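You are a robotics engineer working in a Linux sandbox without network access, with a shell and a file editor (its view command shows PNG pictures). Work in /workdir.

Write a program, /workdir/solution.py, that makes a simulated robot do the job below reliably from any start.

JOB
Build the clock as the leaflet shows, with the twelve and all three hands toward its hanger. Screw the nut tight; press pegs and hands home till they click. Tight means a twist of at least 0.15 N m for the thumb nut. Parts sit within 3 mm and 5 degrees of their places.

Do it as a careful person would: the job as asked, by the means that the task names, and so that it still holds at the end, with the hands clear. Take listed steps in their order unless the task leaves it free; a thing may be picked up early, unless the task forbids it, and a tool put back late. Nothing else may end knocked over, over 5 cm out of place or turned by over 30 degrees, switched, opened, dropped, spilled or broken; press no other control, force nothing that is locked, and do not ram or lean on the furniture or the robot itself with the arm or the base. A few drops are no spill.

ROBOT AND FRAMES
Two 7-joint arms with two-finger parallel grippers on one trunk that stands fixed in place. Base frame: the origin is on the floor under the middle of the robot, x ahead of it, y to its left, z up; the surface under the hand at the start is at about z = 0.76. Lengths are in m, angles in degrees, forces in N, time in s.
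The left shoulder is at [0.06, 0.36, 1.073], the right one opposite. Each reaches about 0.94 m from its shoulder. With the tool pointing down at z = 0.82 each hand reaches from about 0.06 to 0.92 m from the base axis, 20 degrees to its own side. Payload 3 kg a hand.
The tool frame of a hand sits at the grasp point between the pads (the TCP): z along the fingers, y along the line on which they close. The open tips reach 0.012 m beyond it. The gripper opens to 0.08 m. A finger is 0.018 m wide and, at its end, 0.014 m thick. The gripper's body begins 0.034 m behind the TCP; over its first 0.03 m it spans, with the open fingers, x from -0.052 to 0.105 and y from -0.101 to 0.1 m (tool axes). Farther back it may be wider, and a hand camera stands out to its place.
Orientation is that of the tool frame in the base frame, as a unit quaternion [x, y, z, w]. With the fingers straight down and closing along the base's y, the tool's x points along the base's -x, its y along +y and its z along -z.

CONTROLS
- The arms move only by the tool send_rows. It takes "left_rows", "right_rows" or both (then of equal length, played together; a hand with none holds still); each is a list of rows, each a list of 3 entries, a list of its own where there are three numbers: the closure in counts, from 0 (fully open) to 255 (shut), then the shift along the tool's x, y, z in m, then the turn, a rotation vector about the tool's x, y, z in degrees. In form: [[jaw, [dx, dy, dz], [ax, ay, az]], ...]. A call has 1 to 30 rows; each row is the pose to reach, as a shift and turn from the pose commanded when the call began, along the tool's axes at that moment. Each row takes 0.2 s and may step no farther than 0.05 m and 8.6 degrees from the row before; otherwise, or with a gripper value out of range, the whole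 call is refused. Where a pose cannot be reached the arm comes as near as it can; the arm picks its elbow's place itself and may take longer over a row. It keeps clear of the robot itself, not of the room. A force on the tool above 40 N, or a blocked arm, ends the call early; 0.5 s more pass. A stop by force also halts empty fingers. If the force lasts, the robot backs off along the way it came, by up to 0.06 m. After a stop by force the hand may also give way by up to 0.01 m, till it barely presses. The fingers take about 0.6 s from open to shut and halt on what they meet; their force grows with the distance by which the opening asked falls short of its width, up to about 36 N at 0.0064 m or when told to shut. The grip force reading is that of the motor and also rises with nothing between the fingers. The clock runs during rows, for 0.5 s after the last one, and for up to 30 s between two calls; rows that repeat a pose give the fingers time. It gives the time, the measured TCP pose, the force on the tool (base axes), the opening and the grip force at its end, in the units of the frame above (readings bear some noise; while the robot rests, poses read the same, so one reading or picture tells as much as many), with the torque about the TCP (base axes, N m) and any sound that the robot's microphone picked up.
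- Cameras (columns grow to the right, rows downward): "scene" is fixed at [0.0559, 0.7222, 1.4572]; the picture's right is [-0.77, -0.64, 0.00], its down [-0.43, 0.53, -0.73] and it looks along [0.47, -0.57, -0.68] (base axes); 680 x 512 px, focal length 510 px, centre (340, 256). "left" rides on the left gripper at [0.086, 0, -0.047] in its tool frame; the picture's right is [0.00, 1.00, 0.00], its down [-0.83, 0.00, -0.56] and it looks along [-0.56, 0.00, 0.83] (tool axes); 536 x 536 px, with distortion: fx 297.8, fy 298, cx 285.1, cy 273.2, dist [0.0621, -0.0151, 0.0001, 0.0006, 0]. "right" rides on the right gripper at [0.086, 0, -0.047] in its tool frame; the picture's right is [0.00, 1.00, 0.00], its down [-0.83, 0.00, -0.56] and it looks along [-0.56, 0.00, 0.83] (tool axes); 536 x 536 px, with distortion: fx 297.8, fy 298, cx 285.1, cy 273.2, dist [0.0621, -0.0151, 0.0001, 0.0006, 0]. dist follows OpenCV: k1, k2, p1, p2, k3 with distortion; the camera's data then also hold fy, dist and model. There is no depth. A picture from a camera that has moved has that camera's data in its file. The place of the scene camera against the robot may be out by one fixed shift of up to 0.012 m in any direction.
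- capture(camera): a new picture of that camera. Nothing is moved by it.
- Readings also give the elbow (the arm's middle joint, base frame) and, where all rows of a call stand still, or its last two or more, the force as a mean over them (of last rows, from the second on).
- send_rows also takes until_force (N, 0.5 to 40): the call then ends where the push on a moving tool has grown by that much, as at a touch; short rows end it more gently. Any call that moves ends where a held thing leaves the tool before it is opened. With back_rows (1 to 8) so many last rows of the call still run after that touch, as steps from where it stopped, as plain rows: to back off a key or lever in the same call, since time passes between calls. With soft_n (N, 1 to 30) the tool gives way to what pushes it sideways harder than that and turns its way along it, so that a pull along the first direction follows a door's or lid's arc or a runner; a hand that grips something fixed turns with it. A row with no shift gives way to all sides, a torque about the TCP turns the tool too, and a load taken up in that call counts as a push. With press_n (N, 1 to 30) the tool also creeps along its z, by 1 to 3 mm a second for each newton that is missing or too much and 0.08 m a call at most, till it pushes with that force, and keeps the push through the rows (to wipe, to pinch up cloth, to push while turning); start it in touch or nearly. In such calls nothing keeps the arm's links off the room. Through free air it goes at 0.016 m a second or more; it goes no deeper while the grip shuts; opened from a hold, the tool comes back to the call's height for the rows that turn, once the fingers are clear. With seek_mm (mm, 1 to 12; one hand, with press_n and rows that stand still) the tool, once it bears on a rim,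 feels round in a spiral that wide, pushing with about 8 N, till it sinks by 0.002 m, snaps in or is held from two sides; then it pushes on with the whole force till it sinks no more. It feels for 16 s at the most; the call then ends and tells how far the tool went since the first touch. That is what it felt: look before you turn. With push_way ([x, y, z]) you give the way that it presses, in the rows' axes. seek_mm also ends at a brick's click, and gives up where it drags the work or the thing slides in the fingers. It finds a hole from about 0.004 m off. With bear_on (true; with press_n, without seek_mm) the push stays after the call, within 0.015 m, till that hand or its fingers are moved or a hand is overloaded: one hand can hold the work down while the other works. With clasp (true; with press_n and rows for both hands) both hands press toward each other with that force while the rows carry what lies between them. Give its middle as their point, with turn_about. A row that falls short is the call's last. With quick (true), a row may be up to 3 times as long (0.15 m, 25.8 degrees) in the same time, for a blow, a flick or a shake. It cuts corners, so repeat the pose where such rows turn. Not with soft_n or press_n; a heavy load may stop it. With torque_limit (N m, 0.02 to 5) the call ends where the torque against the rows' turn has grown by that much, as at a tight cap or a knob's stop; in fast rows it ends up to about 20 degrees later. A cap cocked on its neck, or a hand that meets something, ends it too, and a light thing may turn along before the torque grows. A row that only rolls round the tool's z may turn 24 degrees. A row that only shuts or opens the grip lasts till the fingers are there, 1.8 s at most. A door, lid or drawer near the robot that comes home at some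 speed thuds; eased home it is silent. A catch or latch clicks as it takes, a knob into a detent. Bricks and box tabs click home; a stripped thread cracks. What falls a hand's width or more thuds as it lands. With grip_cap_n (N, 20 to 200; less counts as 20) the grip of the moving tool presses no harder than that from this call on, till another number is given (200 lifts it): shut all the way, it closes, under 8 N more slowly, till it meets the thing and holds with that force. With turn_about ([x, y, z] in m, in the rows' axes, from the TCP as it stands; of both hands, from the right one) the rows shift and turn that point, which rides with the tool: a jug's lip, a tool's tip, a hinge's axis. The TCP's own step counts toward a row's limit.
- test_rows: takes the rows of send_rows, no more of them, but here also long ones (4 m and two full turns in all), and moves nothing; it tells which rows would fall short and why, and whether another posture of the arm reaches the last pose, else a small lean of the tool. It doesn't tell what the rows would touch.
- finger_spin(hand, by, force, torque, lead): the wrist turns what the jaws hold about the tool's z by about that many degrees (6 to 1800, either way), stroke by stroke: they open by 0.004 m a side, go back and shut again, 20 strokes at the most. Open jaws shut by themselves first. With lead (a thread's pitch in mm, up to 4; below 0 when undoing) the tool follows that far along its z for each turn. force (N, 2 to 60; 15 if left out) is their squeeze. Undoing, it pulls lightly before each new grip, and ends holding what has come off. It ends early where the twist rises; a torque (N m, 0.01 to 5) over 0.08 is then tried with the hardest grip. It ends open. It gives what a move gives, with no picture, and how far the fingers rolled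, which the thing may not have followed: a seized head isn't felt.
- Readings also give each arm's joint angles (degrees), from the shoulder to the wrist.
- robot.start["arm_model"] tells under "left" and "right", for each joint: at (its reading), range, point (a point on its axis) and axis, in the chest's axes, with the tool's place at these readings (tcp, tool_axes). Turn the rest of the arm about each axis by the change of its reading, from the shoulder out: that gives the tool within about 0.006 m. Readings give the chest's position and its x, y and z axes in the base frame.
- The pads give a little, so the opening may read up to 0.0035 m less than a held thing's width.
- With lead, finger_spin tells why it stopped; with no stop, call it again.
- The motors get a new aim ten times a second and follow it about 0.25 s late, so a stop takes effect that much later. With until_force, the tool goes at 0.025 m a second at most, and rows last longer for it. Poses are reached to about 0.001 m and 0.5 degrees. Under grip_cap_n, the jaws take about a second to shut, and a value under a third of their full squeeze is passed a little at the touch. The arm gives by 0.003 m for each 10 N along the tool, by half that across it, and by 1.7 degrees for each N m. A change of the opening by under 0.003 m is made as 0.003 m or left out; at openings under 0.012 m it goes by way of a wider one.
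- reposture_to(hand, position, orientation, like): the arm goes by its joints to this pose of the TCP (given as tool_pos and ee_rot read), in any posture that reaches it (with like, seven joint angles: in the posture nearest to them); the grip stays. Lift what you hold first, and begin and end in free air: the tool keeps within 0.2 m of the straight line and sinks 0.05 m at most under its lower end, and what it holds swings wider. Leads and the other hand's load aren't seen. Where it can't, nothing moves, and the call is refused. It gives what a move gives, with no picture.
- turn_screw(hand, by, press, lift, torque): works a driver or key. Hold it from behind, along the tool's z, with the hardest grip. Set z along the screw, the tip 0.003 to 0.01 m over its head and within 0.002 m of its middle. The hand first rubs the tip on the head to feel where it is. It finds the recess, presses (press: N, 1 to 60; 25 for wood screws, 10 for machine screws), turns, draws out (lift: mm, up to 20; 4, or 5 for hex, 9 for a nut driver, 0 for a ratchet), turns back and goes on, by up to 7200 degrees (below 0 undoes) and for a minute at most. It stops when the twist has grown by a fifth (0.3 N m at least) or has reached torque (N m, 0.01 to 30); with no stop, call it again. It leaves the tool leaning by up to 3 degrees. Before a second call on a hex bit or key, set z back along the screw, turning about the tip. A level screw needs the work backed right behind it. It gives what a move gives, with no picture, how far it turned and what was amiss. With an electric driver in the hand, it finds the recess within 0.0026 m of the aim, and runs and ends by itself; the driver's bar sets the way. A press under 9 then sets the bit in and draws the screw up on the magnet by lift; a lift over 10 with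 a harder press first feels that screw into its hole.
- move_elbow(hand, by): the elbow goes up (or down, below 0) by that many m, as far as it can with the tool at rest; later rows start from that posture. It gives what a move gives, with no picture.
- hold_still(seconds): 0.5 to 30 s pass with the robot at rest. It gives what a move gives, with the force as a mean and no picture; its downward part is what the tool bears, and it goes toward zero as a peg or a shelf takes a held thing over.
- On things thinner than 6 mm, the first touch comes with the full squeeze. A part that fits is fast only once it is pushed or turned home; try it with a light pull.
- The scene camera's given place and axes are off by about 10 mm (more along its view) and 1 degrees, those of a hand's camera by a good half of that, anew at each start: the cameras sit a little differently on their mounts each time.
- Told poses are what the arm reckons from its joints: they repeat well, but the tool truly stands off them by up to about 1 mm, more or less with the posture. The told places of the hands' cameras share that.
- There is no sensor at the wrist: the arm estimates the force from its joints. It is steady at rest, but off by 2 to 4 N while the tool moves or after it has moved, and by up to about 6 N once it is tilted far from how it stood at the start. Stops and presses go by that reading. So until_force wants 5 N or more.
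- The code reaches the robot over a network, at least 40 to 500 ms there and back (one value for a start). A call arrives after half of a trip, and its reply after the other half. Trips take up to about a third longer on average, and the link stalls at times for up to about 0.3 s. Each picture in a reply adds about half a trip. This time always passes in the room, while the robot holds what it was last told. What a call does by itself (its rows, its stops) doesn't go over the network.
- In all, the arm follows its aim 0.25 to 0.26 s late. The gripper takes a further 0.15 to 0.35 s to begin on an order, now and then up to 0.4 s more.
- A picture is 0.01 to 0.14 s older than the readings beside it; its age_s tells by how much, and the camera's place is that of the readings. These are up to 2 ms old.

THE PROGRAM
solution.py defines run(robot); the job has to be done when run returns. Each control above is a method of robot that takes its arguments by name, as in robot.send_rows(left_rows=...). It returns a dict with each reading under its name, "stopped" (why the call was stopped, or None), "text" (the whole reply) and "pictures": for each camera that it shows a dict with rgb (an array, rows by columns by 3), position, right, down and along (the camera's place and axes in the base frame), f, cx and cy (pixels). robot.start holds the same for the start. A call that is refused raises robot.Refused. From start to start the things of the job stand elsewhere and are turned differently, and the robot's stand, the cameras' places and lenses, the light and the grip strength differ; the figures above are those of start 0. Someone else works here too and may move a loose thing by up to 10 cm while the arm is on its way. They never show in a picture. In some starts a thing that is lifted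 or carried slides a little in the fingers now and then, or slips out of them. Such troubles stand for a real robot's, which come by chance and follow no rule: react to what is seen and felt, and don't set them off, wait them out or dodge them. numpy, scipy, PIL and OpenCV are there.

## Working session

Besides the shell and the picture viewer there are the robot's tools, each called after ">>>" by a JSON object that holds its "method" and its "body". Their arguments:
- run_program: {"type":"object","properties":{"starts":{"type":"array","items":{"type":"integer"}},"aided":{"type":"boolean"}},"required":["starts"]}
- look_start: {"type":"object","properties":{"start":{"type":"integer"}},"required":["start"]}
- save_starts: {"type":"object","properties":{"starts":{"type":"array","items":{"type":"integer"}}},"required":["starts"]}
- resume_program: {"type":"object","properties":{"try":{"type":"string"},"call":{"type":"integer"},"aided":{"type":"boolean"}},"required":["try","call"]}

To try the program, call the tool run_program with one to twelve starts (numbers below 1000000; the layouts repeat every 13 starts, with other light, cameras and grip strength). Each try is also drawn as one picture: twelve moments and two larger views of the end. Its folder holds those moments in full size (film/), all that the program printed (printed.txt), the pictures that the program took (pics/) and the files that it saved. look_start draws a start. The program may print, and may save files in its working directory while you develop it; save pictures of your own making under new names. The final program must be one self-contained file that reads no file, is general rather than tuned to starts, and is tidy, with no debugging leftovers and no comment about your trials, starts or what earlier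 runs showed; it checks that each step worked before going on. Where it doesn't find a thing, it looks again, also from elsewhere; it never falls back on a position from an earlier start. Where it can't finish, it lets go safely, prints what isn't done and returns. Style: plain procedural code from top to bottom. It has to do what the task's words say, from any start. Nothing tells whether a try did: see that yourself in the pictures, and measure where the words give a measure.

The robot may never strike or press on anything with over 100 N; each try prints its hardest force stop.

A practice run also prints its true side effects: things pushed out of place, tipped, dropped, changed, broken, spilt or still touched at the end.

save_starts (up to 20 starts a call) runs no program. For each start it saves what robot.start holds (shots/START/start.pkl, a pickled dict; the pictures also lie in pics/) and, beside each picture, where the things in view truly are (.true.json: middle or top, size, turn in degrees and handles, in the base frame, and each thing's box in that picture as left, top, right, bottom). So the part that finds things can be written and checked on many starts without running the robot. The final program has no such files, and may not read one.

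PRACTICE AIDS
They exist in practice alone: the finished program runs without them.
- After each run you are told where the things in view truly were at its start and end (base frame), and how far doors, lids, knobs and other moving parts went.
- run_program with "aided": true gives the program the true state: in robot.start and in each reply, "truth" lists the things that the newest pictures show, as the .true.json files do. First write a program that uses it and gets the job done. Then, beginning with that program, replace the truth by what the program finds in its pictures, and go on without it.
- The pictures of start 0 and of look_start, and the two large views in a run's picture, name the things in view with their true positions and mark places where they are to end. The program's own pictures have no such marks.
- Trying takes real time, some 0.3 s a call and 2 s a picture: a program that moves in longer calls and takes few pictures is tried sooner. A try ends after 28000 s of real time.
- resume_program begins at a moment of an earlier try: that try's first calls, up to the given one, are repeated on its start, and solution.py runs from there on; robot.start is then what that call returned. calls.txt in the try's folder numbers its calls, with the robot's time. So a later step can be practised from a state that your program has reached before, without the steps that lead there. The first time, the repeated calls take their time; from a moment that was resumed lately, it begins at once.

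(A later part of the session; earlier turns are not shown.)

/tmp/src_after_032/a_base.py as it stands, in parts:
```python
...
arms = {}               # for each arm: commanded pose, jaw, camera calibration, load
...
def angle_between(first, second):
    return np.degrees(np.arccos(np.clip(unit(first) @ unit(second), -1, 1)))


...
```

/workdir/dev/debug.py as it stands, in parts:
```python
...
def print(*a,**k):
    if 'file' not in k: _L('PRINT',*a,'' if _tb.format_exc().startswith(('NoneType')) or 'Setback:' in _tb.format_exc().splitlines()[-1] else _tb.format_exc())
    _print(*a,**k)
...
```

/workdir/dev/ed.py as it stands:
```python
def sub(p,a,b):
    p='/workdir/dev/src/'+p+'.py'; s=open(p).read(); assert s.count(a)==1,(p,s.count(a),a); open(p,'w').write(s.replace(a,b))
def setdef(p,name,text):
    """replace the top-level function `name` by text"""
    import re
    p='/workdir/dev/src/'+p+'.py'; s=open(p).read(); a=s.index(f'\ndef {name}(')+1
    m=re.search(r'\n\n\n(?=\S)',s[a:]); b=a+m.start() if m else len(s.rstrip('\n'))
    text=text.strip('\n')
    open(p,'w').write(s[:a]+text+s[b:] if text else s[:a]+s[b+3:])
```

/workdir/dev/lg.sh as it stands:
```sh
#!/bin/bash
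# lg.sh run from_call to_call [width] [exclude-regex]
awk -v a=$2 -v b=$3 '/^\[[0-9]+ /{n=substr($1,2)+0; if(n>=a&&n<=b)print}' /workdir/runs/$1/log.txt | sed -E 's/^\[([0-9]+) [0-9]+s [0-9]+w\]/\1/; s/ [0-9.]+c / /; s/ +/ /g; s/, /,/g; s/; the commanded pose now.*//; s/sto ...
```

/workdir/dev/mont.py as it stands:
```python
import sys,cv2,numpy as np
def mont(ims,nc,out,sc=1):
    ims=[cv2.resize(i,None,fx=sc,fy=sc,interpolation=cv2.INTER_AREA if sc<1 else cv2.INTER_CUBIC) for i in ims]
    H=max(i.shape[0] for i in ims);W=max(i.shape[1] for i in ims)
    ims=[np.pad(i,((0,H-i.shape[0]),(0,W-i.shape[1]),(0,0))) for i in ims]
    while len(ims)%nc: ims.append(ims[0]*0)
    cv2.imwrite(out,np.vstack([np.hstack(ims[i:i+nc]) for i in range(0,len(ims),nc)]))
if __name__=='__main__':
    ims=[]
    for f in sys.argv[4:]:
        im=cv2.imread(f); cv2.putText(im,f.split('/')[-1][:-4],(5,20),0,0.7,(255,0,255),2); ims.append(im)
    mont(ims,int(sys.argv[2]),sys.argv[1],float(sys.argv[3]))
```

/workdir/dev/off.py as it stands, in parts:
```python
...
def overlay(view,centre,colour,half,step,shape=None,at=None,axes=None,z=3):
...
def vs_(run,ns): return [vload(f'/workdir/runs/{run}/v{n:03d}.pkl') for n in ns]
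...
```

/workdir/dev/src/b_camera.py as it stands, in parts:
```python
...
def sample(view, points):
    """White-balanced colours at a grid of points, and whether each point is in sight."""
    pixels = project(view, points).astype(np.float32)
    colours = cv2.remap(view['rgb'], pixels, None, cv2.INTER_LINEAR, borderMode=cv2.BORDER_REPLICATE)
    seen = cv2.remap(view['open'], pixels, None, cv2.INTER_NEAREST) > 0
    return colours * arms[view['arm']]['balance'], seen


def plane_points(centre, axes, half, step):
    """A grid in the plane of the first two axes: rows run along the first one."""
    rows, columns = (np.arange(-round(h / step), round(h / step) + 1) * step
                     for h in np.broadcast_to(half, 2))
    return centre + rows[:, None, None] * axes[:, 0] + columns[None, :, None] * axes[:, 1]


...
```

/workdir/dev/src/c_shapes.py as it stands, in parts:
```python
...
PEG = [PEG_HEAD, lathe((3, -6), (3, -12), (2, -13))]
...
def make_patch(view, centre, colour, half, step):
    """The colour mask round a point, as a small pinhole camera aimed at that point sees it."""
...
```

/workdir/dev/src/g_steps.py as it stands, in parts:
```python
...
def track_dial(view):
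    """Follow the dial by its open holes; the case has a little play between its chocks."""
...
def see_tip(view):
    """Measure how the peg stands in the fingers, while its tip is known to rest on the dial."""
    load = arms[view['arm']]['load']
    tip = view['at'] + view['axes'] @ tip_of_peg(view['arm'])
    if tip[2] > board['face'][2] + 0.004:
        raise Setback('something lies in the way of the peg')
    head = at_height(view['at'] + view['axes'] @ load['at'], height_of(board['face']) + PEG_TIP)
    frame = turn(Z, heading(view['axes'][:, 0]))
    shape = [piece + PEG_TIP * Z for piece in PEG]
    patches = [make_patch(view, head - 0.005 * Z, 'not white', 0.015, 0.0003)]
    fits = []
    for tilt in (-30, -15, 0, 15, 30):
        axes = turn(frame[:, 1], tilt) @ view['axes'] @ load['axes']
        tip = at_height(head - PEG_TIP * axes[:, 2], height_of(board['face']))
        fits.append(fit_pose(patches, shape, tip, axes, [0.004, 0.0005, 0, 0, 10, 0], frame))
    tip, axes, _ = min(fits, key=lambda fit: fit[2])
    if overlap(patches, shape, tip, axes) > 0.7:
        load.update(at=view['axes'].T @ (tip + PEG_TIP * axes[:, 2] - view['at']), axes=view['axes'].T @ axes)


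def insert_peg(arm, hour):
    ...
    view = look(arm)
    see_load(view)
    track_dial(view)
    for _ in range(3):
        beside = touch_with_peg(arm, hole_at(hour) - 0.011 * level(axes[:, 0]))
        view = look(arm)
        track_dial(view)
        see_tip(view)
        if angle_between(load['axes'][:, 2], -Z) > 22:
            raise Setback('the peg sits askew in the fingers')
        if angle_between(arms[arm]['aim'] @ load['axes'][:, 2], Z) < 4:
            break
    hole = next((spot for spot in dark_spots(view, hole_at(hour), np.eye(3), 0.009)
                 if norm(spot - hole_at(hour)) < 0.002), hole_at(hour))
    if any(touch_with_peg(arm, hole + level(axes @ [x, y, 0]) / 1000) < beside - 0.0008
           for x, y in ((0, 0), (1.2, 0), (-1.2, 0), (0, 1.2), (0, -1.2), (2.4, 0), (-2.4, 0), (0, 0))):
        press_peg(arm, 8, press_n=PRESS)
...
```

>>> {"method": "run_program", "body": {"starts": [125,126,127,128,129,130,135,136], "aided": true}}

```text
start 125: the program ran to its end; ended at 1606 s after 933 calls; force stops 0; side effects: none; picture: runs/037_start125/film.png
truly, at the start (base frame, m): rubber washer middle [0.645, -0.27, 0.779], turned -90.0 degrees; clock dial middle [0.625, 0.335, 0.778], turned 50.0 degrees; brass washer middle [0.585, -0.27, 0.779], turned -90.0 degrees; thumb nut middle [0.524, -0.305, 0.773], turned 90.0 degrees; gold hour peg middle [0.586, -0.059, 0.781], turned -90.0 degrees; gold hour peg middle [0.784, -0.115, 0.767], turned -178.0 degrees; red hour peg middle [0.432, -0.203, 0.776], turned 99.0 degrees; gold hour peg middle [0.424, -0.152, 0.776], turned 37.0 degrees; gold hour peg middle [0.725, -0.206, 0.776], turned 108.0 degrees; red hour peg middle [0.559, -0.357, 0.767], turned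 100.0 degrees; gold hour peg middle [0.63, -0.147, 0.781], turned -90.0 degrees; gold hour peg middle [0.472, -0.16, 0.776], turned 132.0 degrees; red hour peg middle [0.684, -0.023, 0.776], turned -179.0 degrees; gold hour peg middle [0.599, -0.366, 0.767], turned -126.0 degrees; gold hour peg middle [0.402, -0.066, 0.767], turned -176.0 degrees; red hour peg middle [0.764, -0.062, 0.767], turned 21.0 degrees
truly, at the end (base frame, m): clock dial middle [0.571, 0.1, 0.807], turned -91.0 degrees; thumb nut middle [0.571, 0.1, 0.822], turned 116.0 degrees; gold hour peg middle [0.633, 0.063, 0.808], turned -60.0 degrees; gold hour peg middle [0.607, 0.162, 0.809], turned -15.0 degrees; red hour peg middle [0.57, 0.028, 0.808], turned -179.0 degrees; gold hour peg middle [0.634, 0.135, 0.808], turned 121.0 degrees; gold hour peg middle [0.509, 0.137, 0.808], turned -104.0 degrees; red hour peg middle [0.499, 0.101, 0.808], turned 138.0 degrees; gold hour peg middle [0.606, 0.037, 0.809], turned -105.0 degrees; gold hour peg middle [0.535, 0.163, 0.808], turned -92.0 degrees; red hour peg middle [0.571, 0.172, 0.808], turned -122.0 degrees; gold hour peg middle [0.534, 0.038, 0.808], turned -137.0 degrees; gold hour peg middle [0.508, 0.065, 0.808], turned 32.0 degrees; red hour peg middle [0.643, 0.099, 0.808], turned -103.0 degrees; hour hand middle [0.592, 0.1, 0.832], turned -91.0 degrees; minute hand middle [0.607, 0.1, 0.842], turned -90.0 degrees
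Setback: the peg sits askew in the fingers.
Setback: the red peg does not keep its place.
Setback: the gold peg does not keep its place.
The clock is built.

start 126: the program ran to its end; ended at 1331 s after 837 calls; force stops 0; side effects: none; picture: runs/037_start126/film.png
truly, at the start (base frame, m): rubber washer middle [0.645, -0.27, 0.779], turned -90.0 degrees; clock dial middle [0.625, 0.335, 0.778], turned 50.0 degrees; brass washer middle [0.585, -0.27, 0.779], turned -90.0 degrees; thumb nut middle [0.488, -0.294, 0.773], turned 88.0 degrees; gold hour peg middle [0.433, 0.151, 0.776], turned 90.0 degrees; gold hour peg middle [0.736, 0.106, 0.776], turned -67.0 degrees; red hour peg middle [0.548, -0.151, 0.776], turned -130.0 degrees; gold hour peg middle [0.586, -0.147, 0.781], turned -90.0 degrees; gold hour peg middle [0.714, -0.193, 0.776], turned -85.0 degrees; red hour peg middle [0.705, -0.28, 0.776], turned 18.0 degrees; gold hour peg middle [0.47, -0.15, 0.776], turned 168.0 degrees; gold hour peg middle [0.406, 0.078, 0.767], turned 75.0 degrees; red hour peg middle [0.769, -0.13, 0.767], turned -126.0 degrees; gold hour peg middle [0.569, -0.233, 0.776], turned -178.0 degrees; gold hour peg middle [0.657, -0.029, 0.776], turned -91.0 degrees; red hour peg middle [0.785, -0.063, 0.767], turned 105.0 degrees
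truly, at the end (base frame, m): clock dial middle [0.57, 0.099, 0.807], turned -91.0 degrees; thumb nut middle [0.57, 0.099, 0.822], turned 54.0 degrees; gold hour peg middle [0.534, 0.162, 0.808], turned -147.0 degrees; gold hour peg middle [0.606, 0.161, 0.809], turned -107.0 degrees; red hour peg middle [0.571, 0.171, 0.809], turned 77.0 degrees; gold hour peg middle [0.605, 0.036, 0.808], turned -29.0 degrees; red hour peg middle [0.642, 0.098, 0.808], turned -107.0 degrees; gold hour peg middle [0.508, 0.136, 0.809], turned -119.0 degrees; gold hour peg middle [0.533, 0.037, 0.808], turned 154.0 degrees; red hour peg middle [0.498, 0.1, 0.808], turned 73.0 degrees; gold hour peg middle [0.507, 0.064, 0.808], turned 121.0 degrees; gold hour peg middle [0.632, 0.134, 0.808], turned -147.0 degrees; red hour peg middle [0.569, 0.027, 0.808], turned -133.0 degrees; hour hand middle [0.591, 0.1, 0.832], turned -88.0 degrees; minute hand middle [0.606, 0.1, 0.842], turned -89.0 degrees; second hand middle [0.609, 0.099, 0.852], turned -90.0 degrees
Setback: the peg sits askew in the fingers.
Setback: the fingers did not close on the red peg.
The clock is built.

start 127: the program ran to its end; ended at 1634 s after 779 calls; force stops 0; side effects: none; picture: runs/037_start127/film.png
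truly, at the start (base frame, m): rubber washer middle [0.595, -0.32, 0.779], turned -90.0 degrees; clock dial middle [0.575, 0.285, 0.778], turned 50.0 degrees; brass washer middle [0.535, -0.32, 0.779], turned -90.0 degrees; thumb nut middle [0.48, -0.28, 0.773], turned -75.0 degrees; gold hour peg middle [0.536, -0.109, 0.781], turned -90.0 degrees; gold hour peg middle [0.716, -0.202, 0.767], turned 22.0 degrees; red hour peg middle [0.58, -0.153, 0.781], turned -90.0 degrees; gold hour peg middle [0.383, -0.279, 0.776], turned -29.0 degrees; gold hour peg middle [0.534, -0.28, 0.776], turned 87.0 degrees; red hour peg middle [0.664, -0.239, 0.776], turned 21.0 degrees; gold hour peg middle [0.58, -0.197, 0.781], turned -90.0 degrees; gold hour peg middle [0.359, -0.063, 0.767], turned -114.0 degrees; red hour peg middle [0.674, 0.024, 0.776], turned 134.0 degrees; gold hour peg middle [0.581, -0.389, 0.769], turned -93.0 degrees; gold hour peg middle [0.58, -0.109, 0.781], turned -90.0 degrees; red hour peg middle [0.739, -0.252, 0.767], turned 86.0 degrees
truly, at the end (base frame, m): clock dial middle [0.52, 0.051, 0.807], turned -90.0 degrees; thumb nut middle [0.521, 0.05, 0.822], turned -36.0 degrees; gold hour peg middle [0.536, -0.109, 0.781], turned -90.0 degrees; gold hour peg middle [0.716, -0.202, 0.767], turned 22.0 degrees; red hour peg middle [0.607, 0.056, 0.813], turned 6.0 degrees; gold hour peg middle [0.385, -0.275, 0.776], turned 59.0 degrees; gold hour peg middle [0.539, -0.281, 0.776], turned -14.0 degrees; red hour peg middle [0.592, 0.05, 0.808], turned -135.0 degrees; gold hour peg middle [0.58, -0.197, 0.781], turned -90.0 degrees; gold hour peg middle [0.421, -0.049, 0.776], turned -143.0 degrees; red hour peg middle [0.448, 0.051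, 0.808], turned -106.0 degrees; gold hour peg middle [0.581, -0.389, 0.769], turned -93.0 degrees; gold hour peg middle [0.58, -0.109, 0.781], turned -90.0 degrees; red hour peg middle [0.52, -0.021, 0.808], turned -105.0 degrees; hour hand middle [0.455, -0.111, 0.773], turned -180.0 degrees; minute hand middle [0.45, -0.219, 0.773], turned -115.0 degrees
Setback: the red peg does not stand in the hole of the 12.
Setback: no red peg is in sight.
Setback: no red peg is in sight.
Setback: no red peg is in sight.
Setback: no red peg is in sight.
Setback: no red peg is in sight.
Setback: no red peg is in sight.
Setback: no red peg is in sight.
Setback: no red peg is in sight.
Not done: peg 9, peg 1, peg 2, peg 4, peg 5, peg 7, peg 8, peg 10, peg 11, hour hand, minute hand, second hand.

start 128: the program ran to its end; ended at 1186 s after 732 calls; force stops 0; side effects: none; picture: runs/037_start128/film.png
truly, at the start (base frame, m): rubber washer middle [0.645, -0.27, 0.779], turned -90.0 degrees; clock dial middle [0.597, 0.353, 0.778], turned 98.0 degrees; brass washer middle [0.585, -0.27, 0.779], turned -90.0 degrees; thumb nut middle [0.646, -0.316, 0.773], turned -69.0 degrees; gold hour peg middle [0.405, 0.154, 0.767], turned 178.0 degrees; gold hour peg middle [0.794, -0.035, 0.767], turned -95.0 degrees; red hour peg middle [0.521, 0.216, 0.776], turned 49.0 degrees; gold hour peg middle [0.487, -0.145, 0.776], turned 45.0 degrees; gold hour peg middle [0.452, -0.256, 0.776], turned 101.0 degrees; red hour peg middle [0.731, -0.361, 0.767], turned -36.0 degrees; gold hour peg middle [0.546, -0.131, 0.776], turned 114.0 degrees; gold hour peg middle [0.586, -0.103, 0.781], turned -90.0 degrees; red hour peg middle [0.718, -0.078, 0.776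], turned 85.0 degrees; gold hour peg middle [0.594, -0.318, 0.776], turned 113.0 degrees; gold hour peg middle [0.63, -0.059, 0.781], turned -90.0 degrees; red hour peg middle [0.736, -0.125, 0.776], turned 91.0 degrees
truly, at the end (base frame, m): clock dial middle [0.571, 0.099, 0.807], turned -90.0 degrees; thumb nut middle [0.571, 0.099, 0.822], turned 89.0 degrees; gold hour peg middle [0.633, 0.062, 0.808], turned 44.0 degrees; gold hour peg middle [0.607, 0.161, 0.809], turned -106.0 degrees; red hour peg middle [0.571, 0.027, 0.808], turned 106.0 degrees; gold hour peg middle [0.633, 0.134, 0.808], turned 180.0 degrees; gold hour peg middle [0.535, 0.161, 0.809], turned -62.0 degrees; red hour peg middle [0.643, 0.098, 0.808], turned -134.0 degrees; gold hour peg middle [0.508, 0.063, 0.808], turned 153.0 degrees; gold hour peg middle [0.535, 0.036, 0.808], turned -30.0 degrees; red hour peg middle [0.499, 0.099, 0.808], turned -154.0 degrees; gold hour peg middle [0.509, 0.135, 0.809], turned -72.0 degrees; gold hour peg middle [0.607, 0.036, 0.808], turned -75.0 degrees; red hour peg middle [0.571, 0.171, 0.808], turned -106.0 degrees; hour hand middle [0.592, 0.099, 0.832], turned -90.0 degrees; minute hand middle [0.607, 0.1, 0.842], turned -89.0 degrees
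The clock is built.

start 129: the program ran to its end; ended at 1298 s after 669 calls; force stops 0; side effects: none; picture: runs/037_start129/film.png
truly, at the start (base frame, m): rubber washer middle [0.545, -0.37, 0.779], turned -90.0 degrees; clock dial middle [0.552, 0.344, 0.778], turned -79.0 degrees; brass washer middle [0.485, -0.37, 0.779], turned -90.0 degrees; thumb nut middle [0.594, -0.343, 0.773], turned 160.0 degrees; gold hour peg middle [0.486, -0.159, 0.781], turned -90.0 degrees; gold hour peg middle [0.606, -0.191, 0.776], turned -8.0 degrees; red hour peg middle [0.346, 0.032, 0.776], turned 125.0 degrees; gold hour peg middle [0.486, -0.247, 0.781], turned -90.0 degrees; gold hour peg middle [0.514, -0.463, 0.767], turned -178.0 degrees; red hour peg middle [0.379, -0.36, 0.776], turned 111.0 degrees; gold hour peg middle [0.328, -0.283, 0.776], turned 93.0 degrees; gold hour peg middle [0.486, -0.203, 0.781], turned -90.0 degrees; red hour peg middle [0.703, -0.192, 0.767], turned 112.0 degrees; gold hour peg middle [0.623, -0.413, 0.776], turned 80.0 degrees; gold hour peg middle [0.53, -0.159, 0.781], turned -90.0 degrees; red hour peg middle [0.635, -0.105, 0.776], turned 12.0 degrees
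truly, at the end (base frame, m): clock dial middle [0.473, 0.0, 0.807], turned -90.0 degrees; brass washer middle [0.473, 0.0, 0.817], turned -15.0 degrees; thumb nut middle [0.473, -0.001, 0.822], turned -173.0 degrees; gold hour peg middle [0.536, -0.036, 0.808], turned -106.0 degrees; gold hour peg middle [0.536, 0.036, 0.808], turned -30.0 degrees; red hour peg middle [0.473, -0.072, 0.808], turned 104.0 degrees; gold hour peg middle [0.411, -0.036, 0.808], turned -121.0 degrees; gold hour peg middle [0.437, 0.062, 0.808], turned 178.0 degrees; red hour peg middle [0.401, 0.0, 0.808], turned 135.0 degrees; gold hour peg middle [0.509, 0.062, 0.808], turned -166.0 degrees; gold hour peg middle [0.437, -0.062, 0.808], turned -46.0 degrees; red hour peg middle [0.545, 0.0, 0.808], turned -149.0 degrees; gold hour peg middle [0.411, 0.036, 0.808], turned -47.0 degrees; gold hour peg middle [0.509, -0.062, 0.808], turned -120.0 degrees; red hour peg middle [0.473, 0.072, 0.808], turned -74.0 degrees; hour hand middle [0.494, 0.0, 0.832], turned -90.0 degrees
Setback: the red peg does not keep its place.
The clock is built.

start 130: the program ran to its end; ended at 1722 s after 794 calls; force stops 0; side effects: clock peg11 on the floor; picture: runs/037_start130/film.png
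truly, at the start (base frame, m): rubber washer middle [0.495, -0.27, 0.779], turned -90.0 degrees; clock dial middle [0.474, 0.387, 0.778], turned 38.0 degrees; brass washer middle [0.435, -0.27, 0.779], turned -90.0 degrees; thumb nut middle [0.525, -0.315, 0.773], turned -42.0 degrees; gold hour peg middle [0.273, 0.043, 0.776], turned 66.0 degrees; gold hour peg middle [0.64, -0.036, 0.767], turned 103.0 degrees; red hour peg middle [0.48, -0.103, 0.781], turned -90.0 degrees; gold hour peg middle [0.436, -0.147, 0.781], turned -90.0 degrees; gold hour peg middle [0.482, -0.363, 0.767], turned 45.0 degrees; red hour peg middle [0.414, -0.352, 0.767], turned 88.0 degrees; gold hour peg middle [0.48, -0.147, 0.781], turned -90.0 degrees; gold hour peg middle [0.436, -0.103, 0.781], turned -90.0 degrees; red hour peg middle [0.654, -0.159, 0.767], turned 81.0 degrees; gold hour peg middle [0.39, -0.228, 0.776], turned 107.0 degrees; gold hour peg middle [0.272, -0.12, 0.776], turned 137.0 degrees; red hour peg middle [0.551, -0.053, 0.776], turned -2.0 degrees
truly, at the end (base frame, m): clock dial middle [0.423, 0.1, 0.807], turned -90.0 degrees; thumb nut middle [0.423, 0.1, 0.822], turned 41.0 degrees; gold hour peg middle [0.46, 0.163, 0.808], turned -107.0 degrees; gold hour peg middle [0.361, 0.065, 0.808], turned -148.0 degrees; red hour peg middle [0.495, 0.1, 0.808], turned -44.0 degrees; gold hour peg middle [0.459, 0.038, 0.808], turned -76.0 degrees; gold hour peg middle [0.388, 0.163, 0.808], turned 153.0 degrees; red hour peg middle [0.351, 0.101, 0.808], turned 72.0 degrees; gold hour peg middle [0.485, 0.064, 0.808], turned -76.0 degrees; gold hour peg middle [0.387, 0.038, 0.808], turned -31.0 degrees; red hour peg middle [0.423, 0.028, 0.808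], turned -104.0 degrees; gold hour peg middle [0.361, 0.137, 0.808], turned -105.0 degrees; red hour peg middle [0.424, 0.172, 0.808], turned -106.0 degrees; hour hand middle [0.272, -0.047, 0.773], turned -173.0 degrees; minute hand middle [0.347, -0.141, 0.773], turned -99.0 degrees; second hand middle [0.29, 0.454, 0.774], turned -17.0 degrees
Setback: the gold peg is not where it was.
Setback: the fingers did not close on the gold peg.
Setback: there is no free way for the right arm.
Setback: there is no free way for the right arm.
Setback: there is no free way for the right arm.
Setback: there is no free way for the right arm.
Setback: there is no free way for the right arm.
Setback: there is no free way for the right arm.
Setback: there is no free way for the right arm.
Setback: there is no free way for the right arm.
Not done: peg 11, hour hand, minute hand, second hand.

start 135: the program ran to its end; ended at 1646 s after 911 calls; force stops 0; side effects: none; picture: runs/037_start135/film.png
truly, at the start (base frame, m): rubber washer middle [0.645, -0.27, 0.779], turned -90.0 degrees; clock dial middle [0.625, 0.335, 0.778], turned 50.0 degrees; brass washer middle [0.585, -0.27, 0.779], turned -90.0 degrees; thumb nut middle [0.588, -0.415, 0.764], turned -21.0 degrees; gold hour peg middle [0.411, 0.114, 0.767], turned 128.0 degrees; gold hour peg middle [0.759, -0.171, 0.767], turned -8.0 degrees; red hour peg middle [0.534, -0.158, 0.776], turned -2.0 degrees; gold hour peg middle [0.431, -0.19, 0.776], turned 14.0 degrees; gold hour peg middle [0.537, -0.267, 0.776], turned -110.0 degrees; red hour peg middle [0.722, -0.269, 0.776], turned 7.0 degrees; gold hour peg middle [0.538, -0.129, 0.776], turned 58.0 degrees; gold hour peg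 middle [0.586, -0.103, 0.781], turned -90.0 degrees; red hour peg middle [0.728, 0.062, 0.776], turned 55.0 degrees; gold hour peg middle [0.61, -0.229, 0.776], turned 17.0 degrees; gold hour peg middle [0.425, -0.075, 0.776], turned -42.0 degrees; red hour peg middle [0.795, -0.303, 0.767], turned -58.0 degrees
truly, at the end (base frame, m): clock dial middle [0.572, 0.1, 0.807], turned -91.0 degrees; thumb nut middle [0.572, 0.1, 0.822], turned 153.0 degrees; gold hour peg middle [0.51, 0.065, 0.808], turned 150.0 degrees; gold hour peg middle [0.608, 0.038, 0.808], turned -153.0 degrees; red hour peg middle [0.573, 0.172, 0.808], turned -136.0 degrees; gold hour peg middle [0.609, 0.162, 0.808], turned 165.0 degrees; gold hour peg middle [0.537, 0.163, 0.809], turned -62.0 degrees; red hour peg middle [0.644, 0.1, 0.808], turned 167.0 degrees; gold hour peg middle [0.51, 0.137, 0.808], turned -103.0 degrees; gold hour peg middle [0.634, 0.064, 0.808], turned -180.0 degrees; red hour peg middle [0.5, 0.101, 0.808], turned 107.0 degrees; gold hour peg middle [0.635, 0.136, 0.808], turned -1.0 degrees; gold hour peg middle [0.536, 0.038, 0.808], turned 165.0 degrees; red hour peg middle [0.572, 0.028, 0.808], turned -122.0 degrees; hour hand middle [0.593, 0.1, 0.832], turned -90.0 degrees; minute hand middle [0.608, 0.1, 0.842], turned -90.0 degrees
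Setback: the rubber washer slipped out of the fingers.
Setback: the red peg slipped out of the fingers.
Setback: the red peg slipped out of the fingers.
Setback: the fingers did not close on the gold peg.
The clock is built.

start 136: the program ran to its end; ended at 2450 s after 1298 calls; force stops 0; side effects: none; picture: runs/037_start136/film.png
truly, at the start (base frame, m): rubber washer middle [0.645, -0.27, 0.779], turned -90.0 degrees; clock dial middle [0.638, 0.389, 0.778], turned -101.0 degrees; brass washer middle [0.585, -0.27, 0.779], turned -90.0 degrees; thumb nut middle [0.674, -0.36, 0.764], turned 114.0 degrees; gold hour peg middle [0.542, -0.139, 0.776], turned 168.0 degrees; gold hour peg middle [0.78, -0.216, 0.767], turned -3.0 degrees; red hour peg middle [0.63, -0.103, 0.781], turned -90.0 degrees; gold hour peg middle [0.586, -0.147, 0.781], turned -90.0 degrees; gold hour peg middle [0.536, -0.214, 0.776], turned -175.0 degrees; red hour peg middle [0.488, -0.276, 0.776], turned 180.0 degrees; gold hour peg middle [0.63, -0.147, 0.781], turned -90.0 degrees; gold hour peg middle [0.467, -0.136, 0.776], turned -164.0 degrees; red hour peg middle [0.729, 0.124, 0.776], turned 167.0 degrees; gold hour peg middle [0.569, -0.37, 0.767], turned 20.0 degrees; gold hour peg middle [0.63, -0.059, 0.781], turned -90.0 degrees; red hour peg middle [0.771, -0.079, 0.767], turned 145.0 degrees
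truly, at the end (base frame, m): clock dial middle [0.57, 0.101, 0.807], turned -90.0 degrees; thumb nut middle [0.57, 0.101, 0.822], turned -126.0 degrees; gold hour peg middle [0.632, 0.137, 0.808], turned -153.0 degrees; gold hour peg middle [0.507, 0.065, 0.808], turned -91.0 degrees; gold hour peg middle [0.534, 0.039, 0.809], turned -105.0 degrees; gold hour peg middle [0.534, 0.163, 0.808], turned -151.0 degrees; red hour peg middle [0.57, 0.029, 0.808], turned 132.0 degrees; gold hour peg middle [0.606, 0.039, 0.809], turned -105.0 degrees; gold hour peg middle [0.606, 0.163, 0.808], turned -104.0 degrees; red hour peg middle [0.498, 0.101, 0.808], turned -163.0 degrees; gold hour peg middle [0.508, 0.137, 0.808], turned -48.0 degrees; red hour peg middle [0.57, 0.173, 0.808], turned 104.0 degrees; hour hand middle [0.591, 0.101, 0.832], turned -90.0 degrees; minute hand middle [0.606, 0.101, 0.842], turned -90.0 degrees; second hand middle [0.608, 0.101, 0.852], turned -89.0 degrees; clock case middle [0.588, 0.101, 0.81], turned -90.0 degrees
truly, parts that move: drying box door turns from 0 (shut) to 110 (open) degrees: 0 at the start, 0 to 0 on the way, 0 at the end; drying box knob turns from -35 (shut) to 35 (open) degrees: -35 at the start, -35 to -35 on the way, -35 at the end
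Setback: the nut slipped out of the fingers.
Setback: the peg sits askew in the fingers.
Setback: the peg sits askew in the fingers.
Setback: the peg sits askew in the fingers.
Setback: the fingers did not close on the red peg.
Setback: the fingers did not close on the red peg.
Setback: the red peg does not keep its place.
Setback: the peg sits askew in the fingers.
Setback: the fingers did not close on the red peg.
Setback: the peg sits askew in the fingers.
Setback: the fingers did not close on the red peg.
Setback: the fingers did not close on the red peg.
Setback: the left arm did not get where it was sent.
Setback: the red peg slipped out of the fingers.
Setback: the red peg slipped out of the fingers.
Setback: the fingers did not close on the red peg.
Setback: the second hand slipped out of the fingers.
The clock is built.
```

```bash
cd /workdir; for s in 125 126 127 128 129 130 135 136; do echo == $s; grep -E "see_tip" runs/037_start$s/log.txt | sed -E 's/^\[([0-9]+) .*see_tip (v[0-9]+) \S+ (\w+) hold(\[[^]]*\]) ax(\[[^]]*\]) (\w+) peg.*tilt([0-9]+).*/\1 \2 \3 \6 \4 \5 t\7/; s/ +/ /g' | awk '{split($0,a,"t"); print}' | python -c "
import sys,re,math
o=[]
for l in sys.stdin:
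    m=re.match(r'(\d+) v(\d+) (\w+) (\w+) \[(.*?)\] \[(.*?)\] t(\d+)',l)
    if not m: print(l); continue
    h=[float(x) for x in m[5].split(',')]; a=[float(x) for x in m[6].split()]
    o.append(f'v{m[2]}{m[4][0]}:{math.degrees(math.asin(a[0])):+.0f}/{m[7]}({h[0]:.0f},{h[2]:.0f})')
print(' '.join(o))"; done
```

```text
== 125
v70r:-4/1(-2,9) v71r:-3/3(-2,8) v81r:+29/1(2,11) v93r:-3/2(-2,8) v117r:+1/0(-1,8) v129r:-3/1(-2,8) v133g:-0/1(-1,9) v137g:-1/2(-1,11) v143g:-2/1(0,7) v165g:+0/1(0,7) v172g:-3/3(-1,9) v173g:-6/1(-1,9) v179g:-2/2(-2,8) v186g:-2/4(-0,6) v193g:-2/2(-2,8)
== 126
v52r:-1/0(-2,10) v62r:+40/1(1,13) v75r:-1/1(-2,10) v92r:+1/1(-1,9) v101r:+2/0(-0,10) v105g:-1/0(-1,10) v113g:-1/1(-0,11) v119g:+0/0(-1,11) v125g:+1/1(-1,11) v131g:-1/1(-2,11) v139g:+1/1(-0,9) v145g:-2/2(-1,10) v152g:-1/3(-1,9)
== 127
v54r:+2/1(-1,9) v69r:-1/1(-2,10) v75r:+1/1(-1,8) v81r:-1/0(-2,8)
== 128
v52r:-1/2(-1,10) v58r:-1/1(-1,9) v64r:-0/1(-0,8) v70r:+1/1(-1,9) v78g:+1/1(-1,9) v82g:+2/1(-1,9) v86g:-1/1(-1,8) v92g:-1/1(-2,10) v102g:+1/2(0,9) v108g:+1/2(0,9) v118g:-2/2(-1,10) v125g:+1/0(-0,9)
== 129
v65r:-2/1(-2,8) v73r:+1/1(1,8) v79r:-2/1(-2,8) v85r:+1/0(-2,9) v89g:-1/0(-1,9) v93g:-0/1(-1,9) v97g:-0/0(-2,9) v101g:-2/1(-3,9) v107g:-1/2(-0,8) v113g:+0/1(0,9) v120g:-1/1(-0,9) v128g:-1/3(0,10)
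== 130
v56r:+1/1(-0,9) v62r:+0/1(-2,8) v68r:-2/1(-2,8) v78r:+1/1(-0,9) v82g:+1/1(-2,10) v86g:+0/1(-0,9) v90g:-1/0(-1,11) v98g:-0/0(-2,9) v110g:-1/1(0,8) v117g:-1/3(-1,8) v132g:-0/2(-0,9)
== 135
v59r:-2/1(-1,8) v73r:+1/0(-1,8) v89r:+3/2(-0,8) v99r:+1/1(-0,8) v103g:-1/0(-2,10) v111g:-1/2(-0,9) v117g:+0/1(0,8) v126g:+0/2(-0,9) v132g:-1/2(-2,8) v139g:+2/1(1,8) v146g:-1/0(3,10) v176g:-1/2(-1,8)
== 136
v57r:+43/1(-1,13) v69r:+37/1(-1,10) v81r:+36/2(1,10) v116r:-2/1(0,8) v140r:+43/0(-1,12) v160r:+41/0(0,11) v190r:-1/1(-1,8) v220r:+1/1(-1,8) v236r:+0/1(1,9) v240g:-1/1(-0,10) v244g:-1/0(-0,9) v248g:-0/1(-1,9) v254g:+1/2(2,9) v260g:-2/2(-0,8) v266g:+1/2(1,8) v276g:+0/1(1,7) v282g:+1/1(2,8)
```

```bash
cd /workdir/dev; cat > t22.py <<'EOF'
exec(open('off.py').read())
ims=[];ims2=[];ims3=[]
for run,n in (('125',81),('126',62),('136',57),('136',69),('136',140),('136',116),('125',70),('125',173),('127',54),('135',89),('129',101),('126',52)):
    v=vs_('037_start'+run,[n])[0]; a=v['arm']; l=arms[a]['load']
    at=v['at']+v['axes']@l['at']
    p=make_patch(v,at-0.005*Z,'not white',0.016,0.0003)
    c,seen=sample(v,plane_points(at-0.005*Z,np.c_[p['axes'][:,1],p['axes'][:,0]],0.016,0.0003))
    w=np.percentile(c[...,2][seen],85)
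    ims.append(cv2.resize(overlay(v,at-0.005*Z,'not white',0.016,0.0003),(220,220),interpolation=cv2.INTER_AREA))
    ims2.append(cv2.resize(cv2.applyColorMap(np.clip(c[...,2]/w*255,0,255).astype(np.uint8),cv2.COLORMAP_JET),(220,220),interpolation=cv2.INTER_NEAREST))
cv2.imwrite('/tmp/o.png',np.vstack([np.hstack(q[i:i+6]) for i in range(0,len(ims),6) for q in (ims,ims2)]))
EOF
python t22.py
```

```text
(no output)
```

View /tmp/o.png

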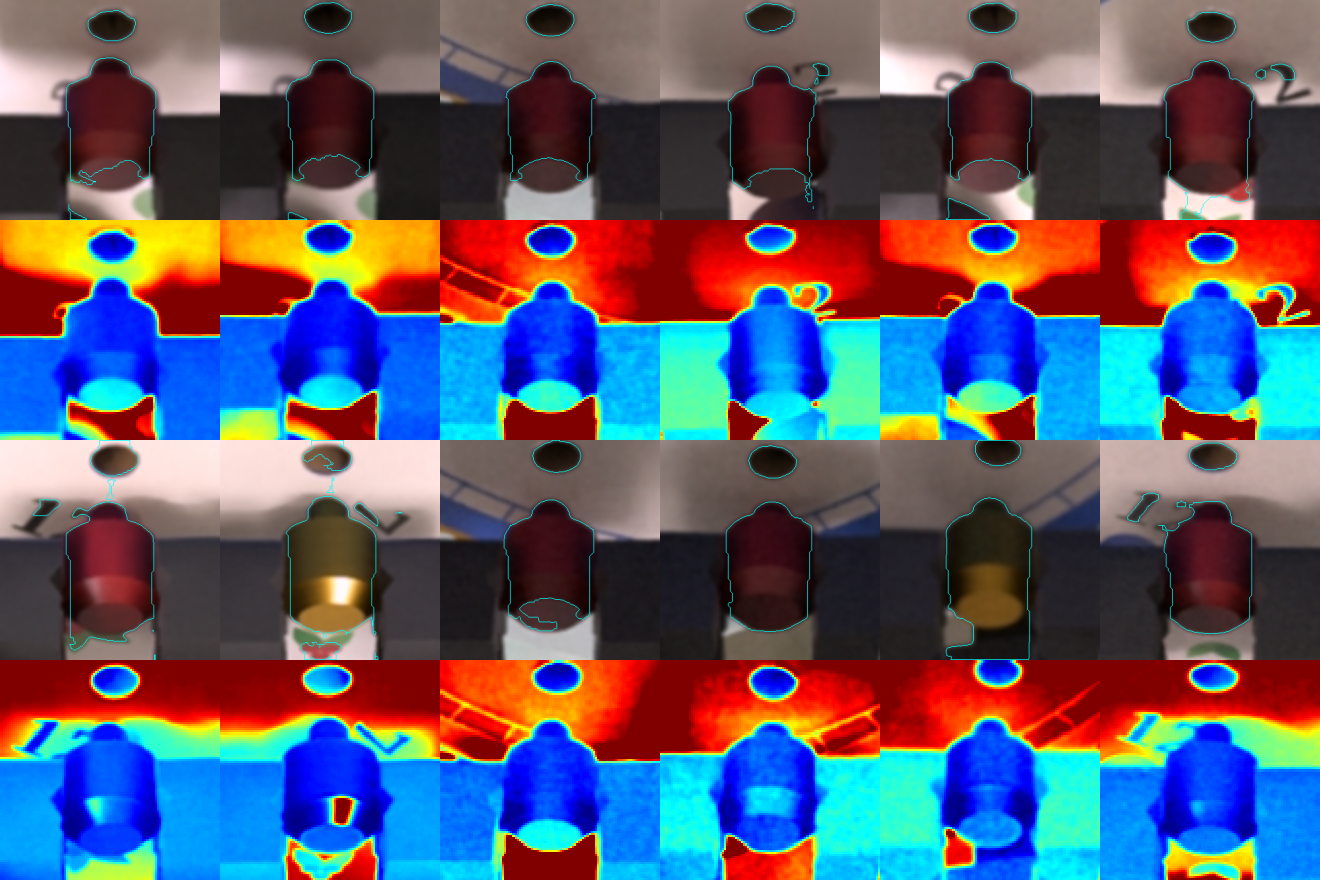

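```bash
cd /workdir/dev; cat > e21.py <<'EOF'
from ed import *
sub('g_steps',"""    patches = [make_patch(view, head - 0.005 * Z, 'not white', 0.015, 0.0003)]
    fits = []
""","""    patches = [make_patch(view, head - 0.005 * Z, 'not white', 0.015, 0.0003)]
    # Only the stem and the shoulder stand clear against the dial.
    for layer in ('seen', 'mask'):
        patches[0][layer][55:] = 0
    fits = []
""")
sub('g_steps',"for tilt in (-30, -15, 0, 15, 30):","for tilt in (-24, -12, 0, 12, 24):")
sub('g_steps',"-Z) > 22:","-Z) > 18:")
EOF
python e21.py; cat > t18.py <<'EOF'
exec(open('off.py').read())
import re
ims=[];E=[]
for run in sys.argv[1:]:
  o=[]
  for line in open(f'/workdir/runs/{run}/log.txt'):
    if 'see_tip' not in line: continue
    n=int(re.search(r'see_tip v(\d+)',line).group(1))
    v=vs_(run,[n])[0]; a=v['arm']; track_dial(v); see_tip(v); l=arms[a]['load']
    at,ax=v['at']+v['axes']@l['at'],v['axes']@l['axes']
    T=min([t for t in v['truth'] if 'hour peg' in t['name']],key=lambda t:norm(at-t['centre']))
    e=(v['axes'].T@(at-0.0035*ax[:,2]-T['centre'])*1000); t=angle_between(ax[:,2],Z); E.append(e)
    o.append(f"v{n}:{t:.0f}/{T.get('tilt')}")
    if abs(t-T['tilt'])>3.5: ims.append(cv2.resize(overlay(v,at-0.005*Z,'not white',0.015,0.0003,PEG,at,ax),(300,300)))
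  print(run,' '.join(o))
print(np.median(E,0),np.std(E,0))
while len(ims)%4: ims.append(0*ims[0])
cv2.imwrite('/tmp/o.png',np.vstack([np.hstack(ims[i:i+4]) for i in range(0,min(len(ims),12),4)]))
EOF
python t18.py 033_start123 034_start123 $(ls ../runs | grep ^037)
```

```text
033_start123 v2:14/13 v3:5/5 v9:9/90 v10:19/41 v41:0/1 v48:0/1 v59:33/15 v78:1/0 v84:1/3 v92:3/1 v100:1/1
034_start123 v2:14/13 v3:2/1 v9:1/2 v16:3/5 v22:0/1 v30:1/1
037_start125 v70:2/1 v71:2/3 v81:0/1 v93:1/2 v117:1/0 v129:2/1 v133:1/1 v137:2/2 v143:1/1 v165:1/1 v172:3/3 v173:0/1 v179:1/2 v186:1/4 v193:1/2
037_start126 v52:0/0 v62:0/1 v75:0/1 v92:2/1 v101:13/0 v105:1/0 v113:1/1 v119:0/0 v125:0/1 v131:0/1 v139:1/1 v145:1/2 v152:1/3
037_start127 v54:0/1 v69:0/1 v75:0/1 v81:1/0
037_start128 v52:0/2 v58:0/1 v64:0/1 v70:1/1 v78:0/1 v82:0/1 v86:1/1 v92:1/1 v102:0/2 v108:0/2 v118:1/2 v125:1/0
037_start129 v65:0/1 v73:1/1 v79:0/1 v85:1/0 v89:0/0 v93:0/1 v97:0/0 v101:1/1 v107:1/2 v113:0/1 v120:0/1 v128:1/3
037_start130 v56:0/1 v62:0/1 v68:0/1 v78:2/1 v82:1/1 v86:0/1 v90:1/0 v98:0/0 v110:0/1 v117:2/3 v132:0/2
037_start135 v59:0/1 v73:1/0 v89:3/2 v99:2/1 v103:0/0 v111:0/2 v117:1/1 v126:1/2 v132:1/2 v139:1/1 v146:1/0 v176:0/2
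037_start136 v57:0/1 v69:1/1 v81:0/2 v116:1/1 v140:0/0 v160:1/0 v190:1/1 v220:0/1 v236:1/1 v240:1/1 v244:0/0 v248:1/1 v254:0/2 v260:2/2 v266:0/2 v276:1/1 v282:0/1
[-1.3345  0.0622 -0.6383] [0.8427 0.4472 0.3709]
```

View /tmp/o.png

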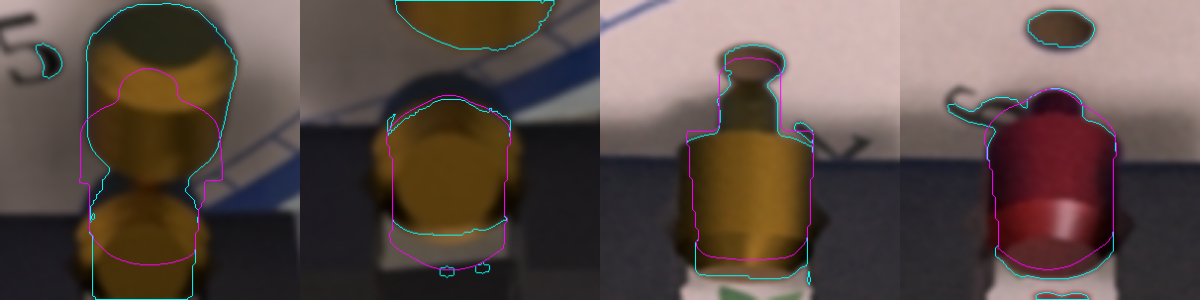

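```bash
cd /workdir; grep -n "PRINT\|attempt" runs/037_start127/log.txt | head -12 | cut -c1-120; dev/lg.sh 037_start127 245 300 200 'plan_grip|step_aside|prior'
```

```text
30:[49 72s 92w] attempt v20 17.1c ==== take_stock None True
40:[65 126s 142w] attempt v23 12.3c ==== secure_edge_pegs None True
53:[90 165s 176w] attempt v29 3.6c ==== fit_washer rubber washer True
66:[126 220s 230w] attempt v37 1.9c ==== fit_dial dial True
78:[149 254s 256w] attempt v43 2.8c ==== fit_washer brass washer True
95:[182 458s 533w] attempt v50 4.1c ==== screw_nut nut True
118:[210 502s 586w] PRINT Setback: the red peg does not stand in the hole of the 12. 
163:[271 608s 696w] attempt v69 18.4c ==== set_peg 12 True
183:[303 655s 749w] attempt v75 1.2c ==== set_peg 3 True
204:[337 708s 809w] attempt v81 1.7c ==== set_peg 6 True
236:[387 795s 896w] PRINT Setback: no red peg is in sight. 
279:[442 910s 1008w] PRINT Setback: no red peg is in sight. 
250 pick_up v65 right hand over gap 0.0049
253 see_load v66 right hold[-15.0,0.0,7.2] ax[-1. -0. -0.] red peg b[-0.8,-20.0,106.0] up0.70 hd-90.2 err[0.2,-0.5,0.5] true yaw20 tilt45
260 hand_over v67 right left
262 see_load v68 left hold[-0.1,0.1,9.3] ax[ 0.02 0. -1. ] red peg b[10.7,224.9,82.9] up1.00 hd-152.7 err[-0.0,-1.2,0.4] true yaw-45 tilt0
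262 track_dial v68 [0.5178 0.0508 0.806 ] -0.74
264 left {'press_n': 7} [0.5811,0.0444,0.8283] F [-3.3,2.1,7.2] gap 0.0127 []
264 touch_with_peg v68 0.8283 miss[0.9,0.6,0.1]
265 track_dial v69 [0.5173 0.0514 0.8061] -0.99
265 see_tip v69 left hold[-2.1,-0.1,9.5] ax[-0.01 0. -1. ] red peg b[-1.1,218.4,50.1] up1.00 hd28.3 err[-1.7,-1.6,0.6] true yaw-46 tilt1 true peg-hole[-11.0,-0.8,-0.2] mine tip-hole[-11.8,0.9,-0.2]
268 left {'press_n': 7} [0.5918,0.0501,0.8253] F [-2.7,1.6,5.0] gap 0.0127 []
268 touch_with_peg v69 0.8253 miss[-0.0,1.3,3.3]
269 left {'press_n': 22} [0.592,0.0503,0.8182] F [-6.6,3.3,20.3] gap 0.0127 ['heard: snap']
271 attempt v69 ==== set_peg 12 True
273 look_again v70 red peg b[158.9,-72.9,-2.0] up0.00 hd-93.4 err[-0.5,0.3,-0.0] true yaw176 tilt90 q0.94 n1
276 look_again v71 red peg b[159.0,-72.9,-2.0] up-0.00 hd-93.3 err[-0.4,0.3,-0.0] true yaw176 tilt90 q0.90 n2
282 pick_up v71 right hand over gap 0.0049
285 see_load v72 right hold[-15.0,-0.0,7.2] ax[-1. -0. 0.] red peg b[-1.1,-20.2,106.1] up0.71 hd-90.4 err[-0.2,-0.7,0.6] true yaw19 tilt44
292 hand_over v73 right left
294 see_load v74 left hold[-0.2,-0.0,8.0] ax[ 0.01 0. -1. ] red peg b[-64.4,153.6,84.6] up1.00 hd-143.0 err[-0.2,-1.4,0.0] true yaw-15 tilt1
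294 track_dial v74 [0.5195 0.05 0.8061] -0.86
296 left {'press_n': 7} [0.5136,-0.031,0.8271] F [-3.9,2.0,6.9] gap 0.0127 []
296 touch_with_peg v74 0.8271 miss[0.7,0.4,-0.0]
297 track_dial v75 [0.5204 0.0506 0.8061] -1.25
297 see_tip v75 left hold[-0.8,0.1,8.1] ax[ 0.01 -0. -1. ] red peg b[-67.1,142.9,50.1] up1.00 hd-100.2 err[-0.9,-2.0,0.6] true yaw-15 tilt1 true peg-hole[-10.2,0.4,-0.1] mine tip-hole[-12.1,0.3,-0.1]
300 left {'press_n': 7} [0.5186,-0.0219,0.8243] F [-1.9,-0.6,5.1] gap 0.0127 []
300 touch_with_peg v75 0.8243 miss[-0.3,0.1,2.9]
```

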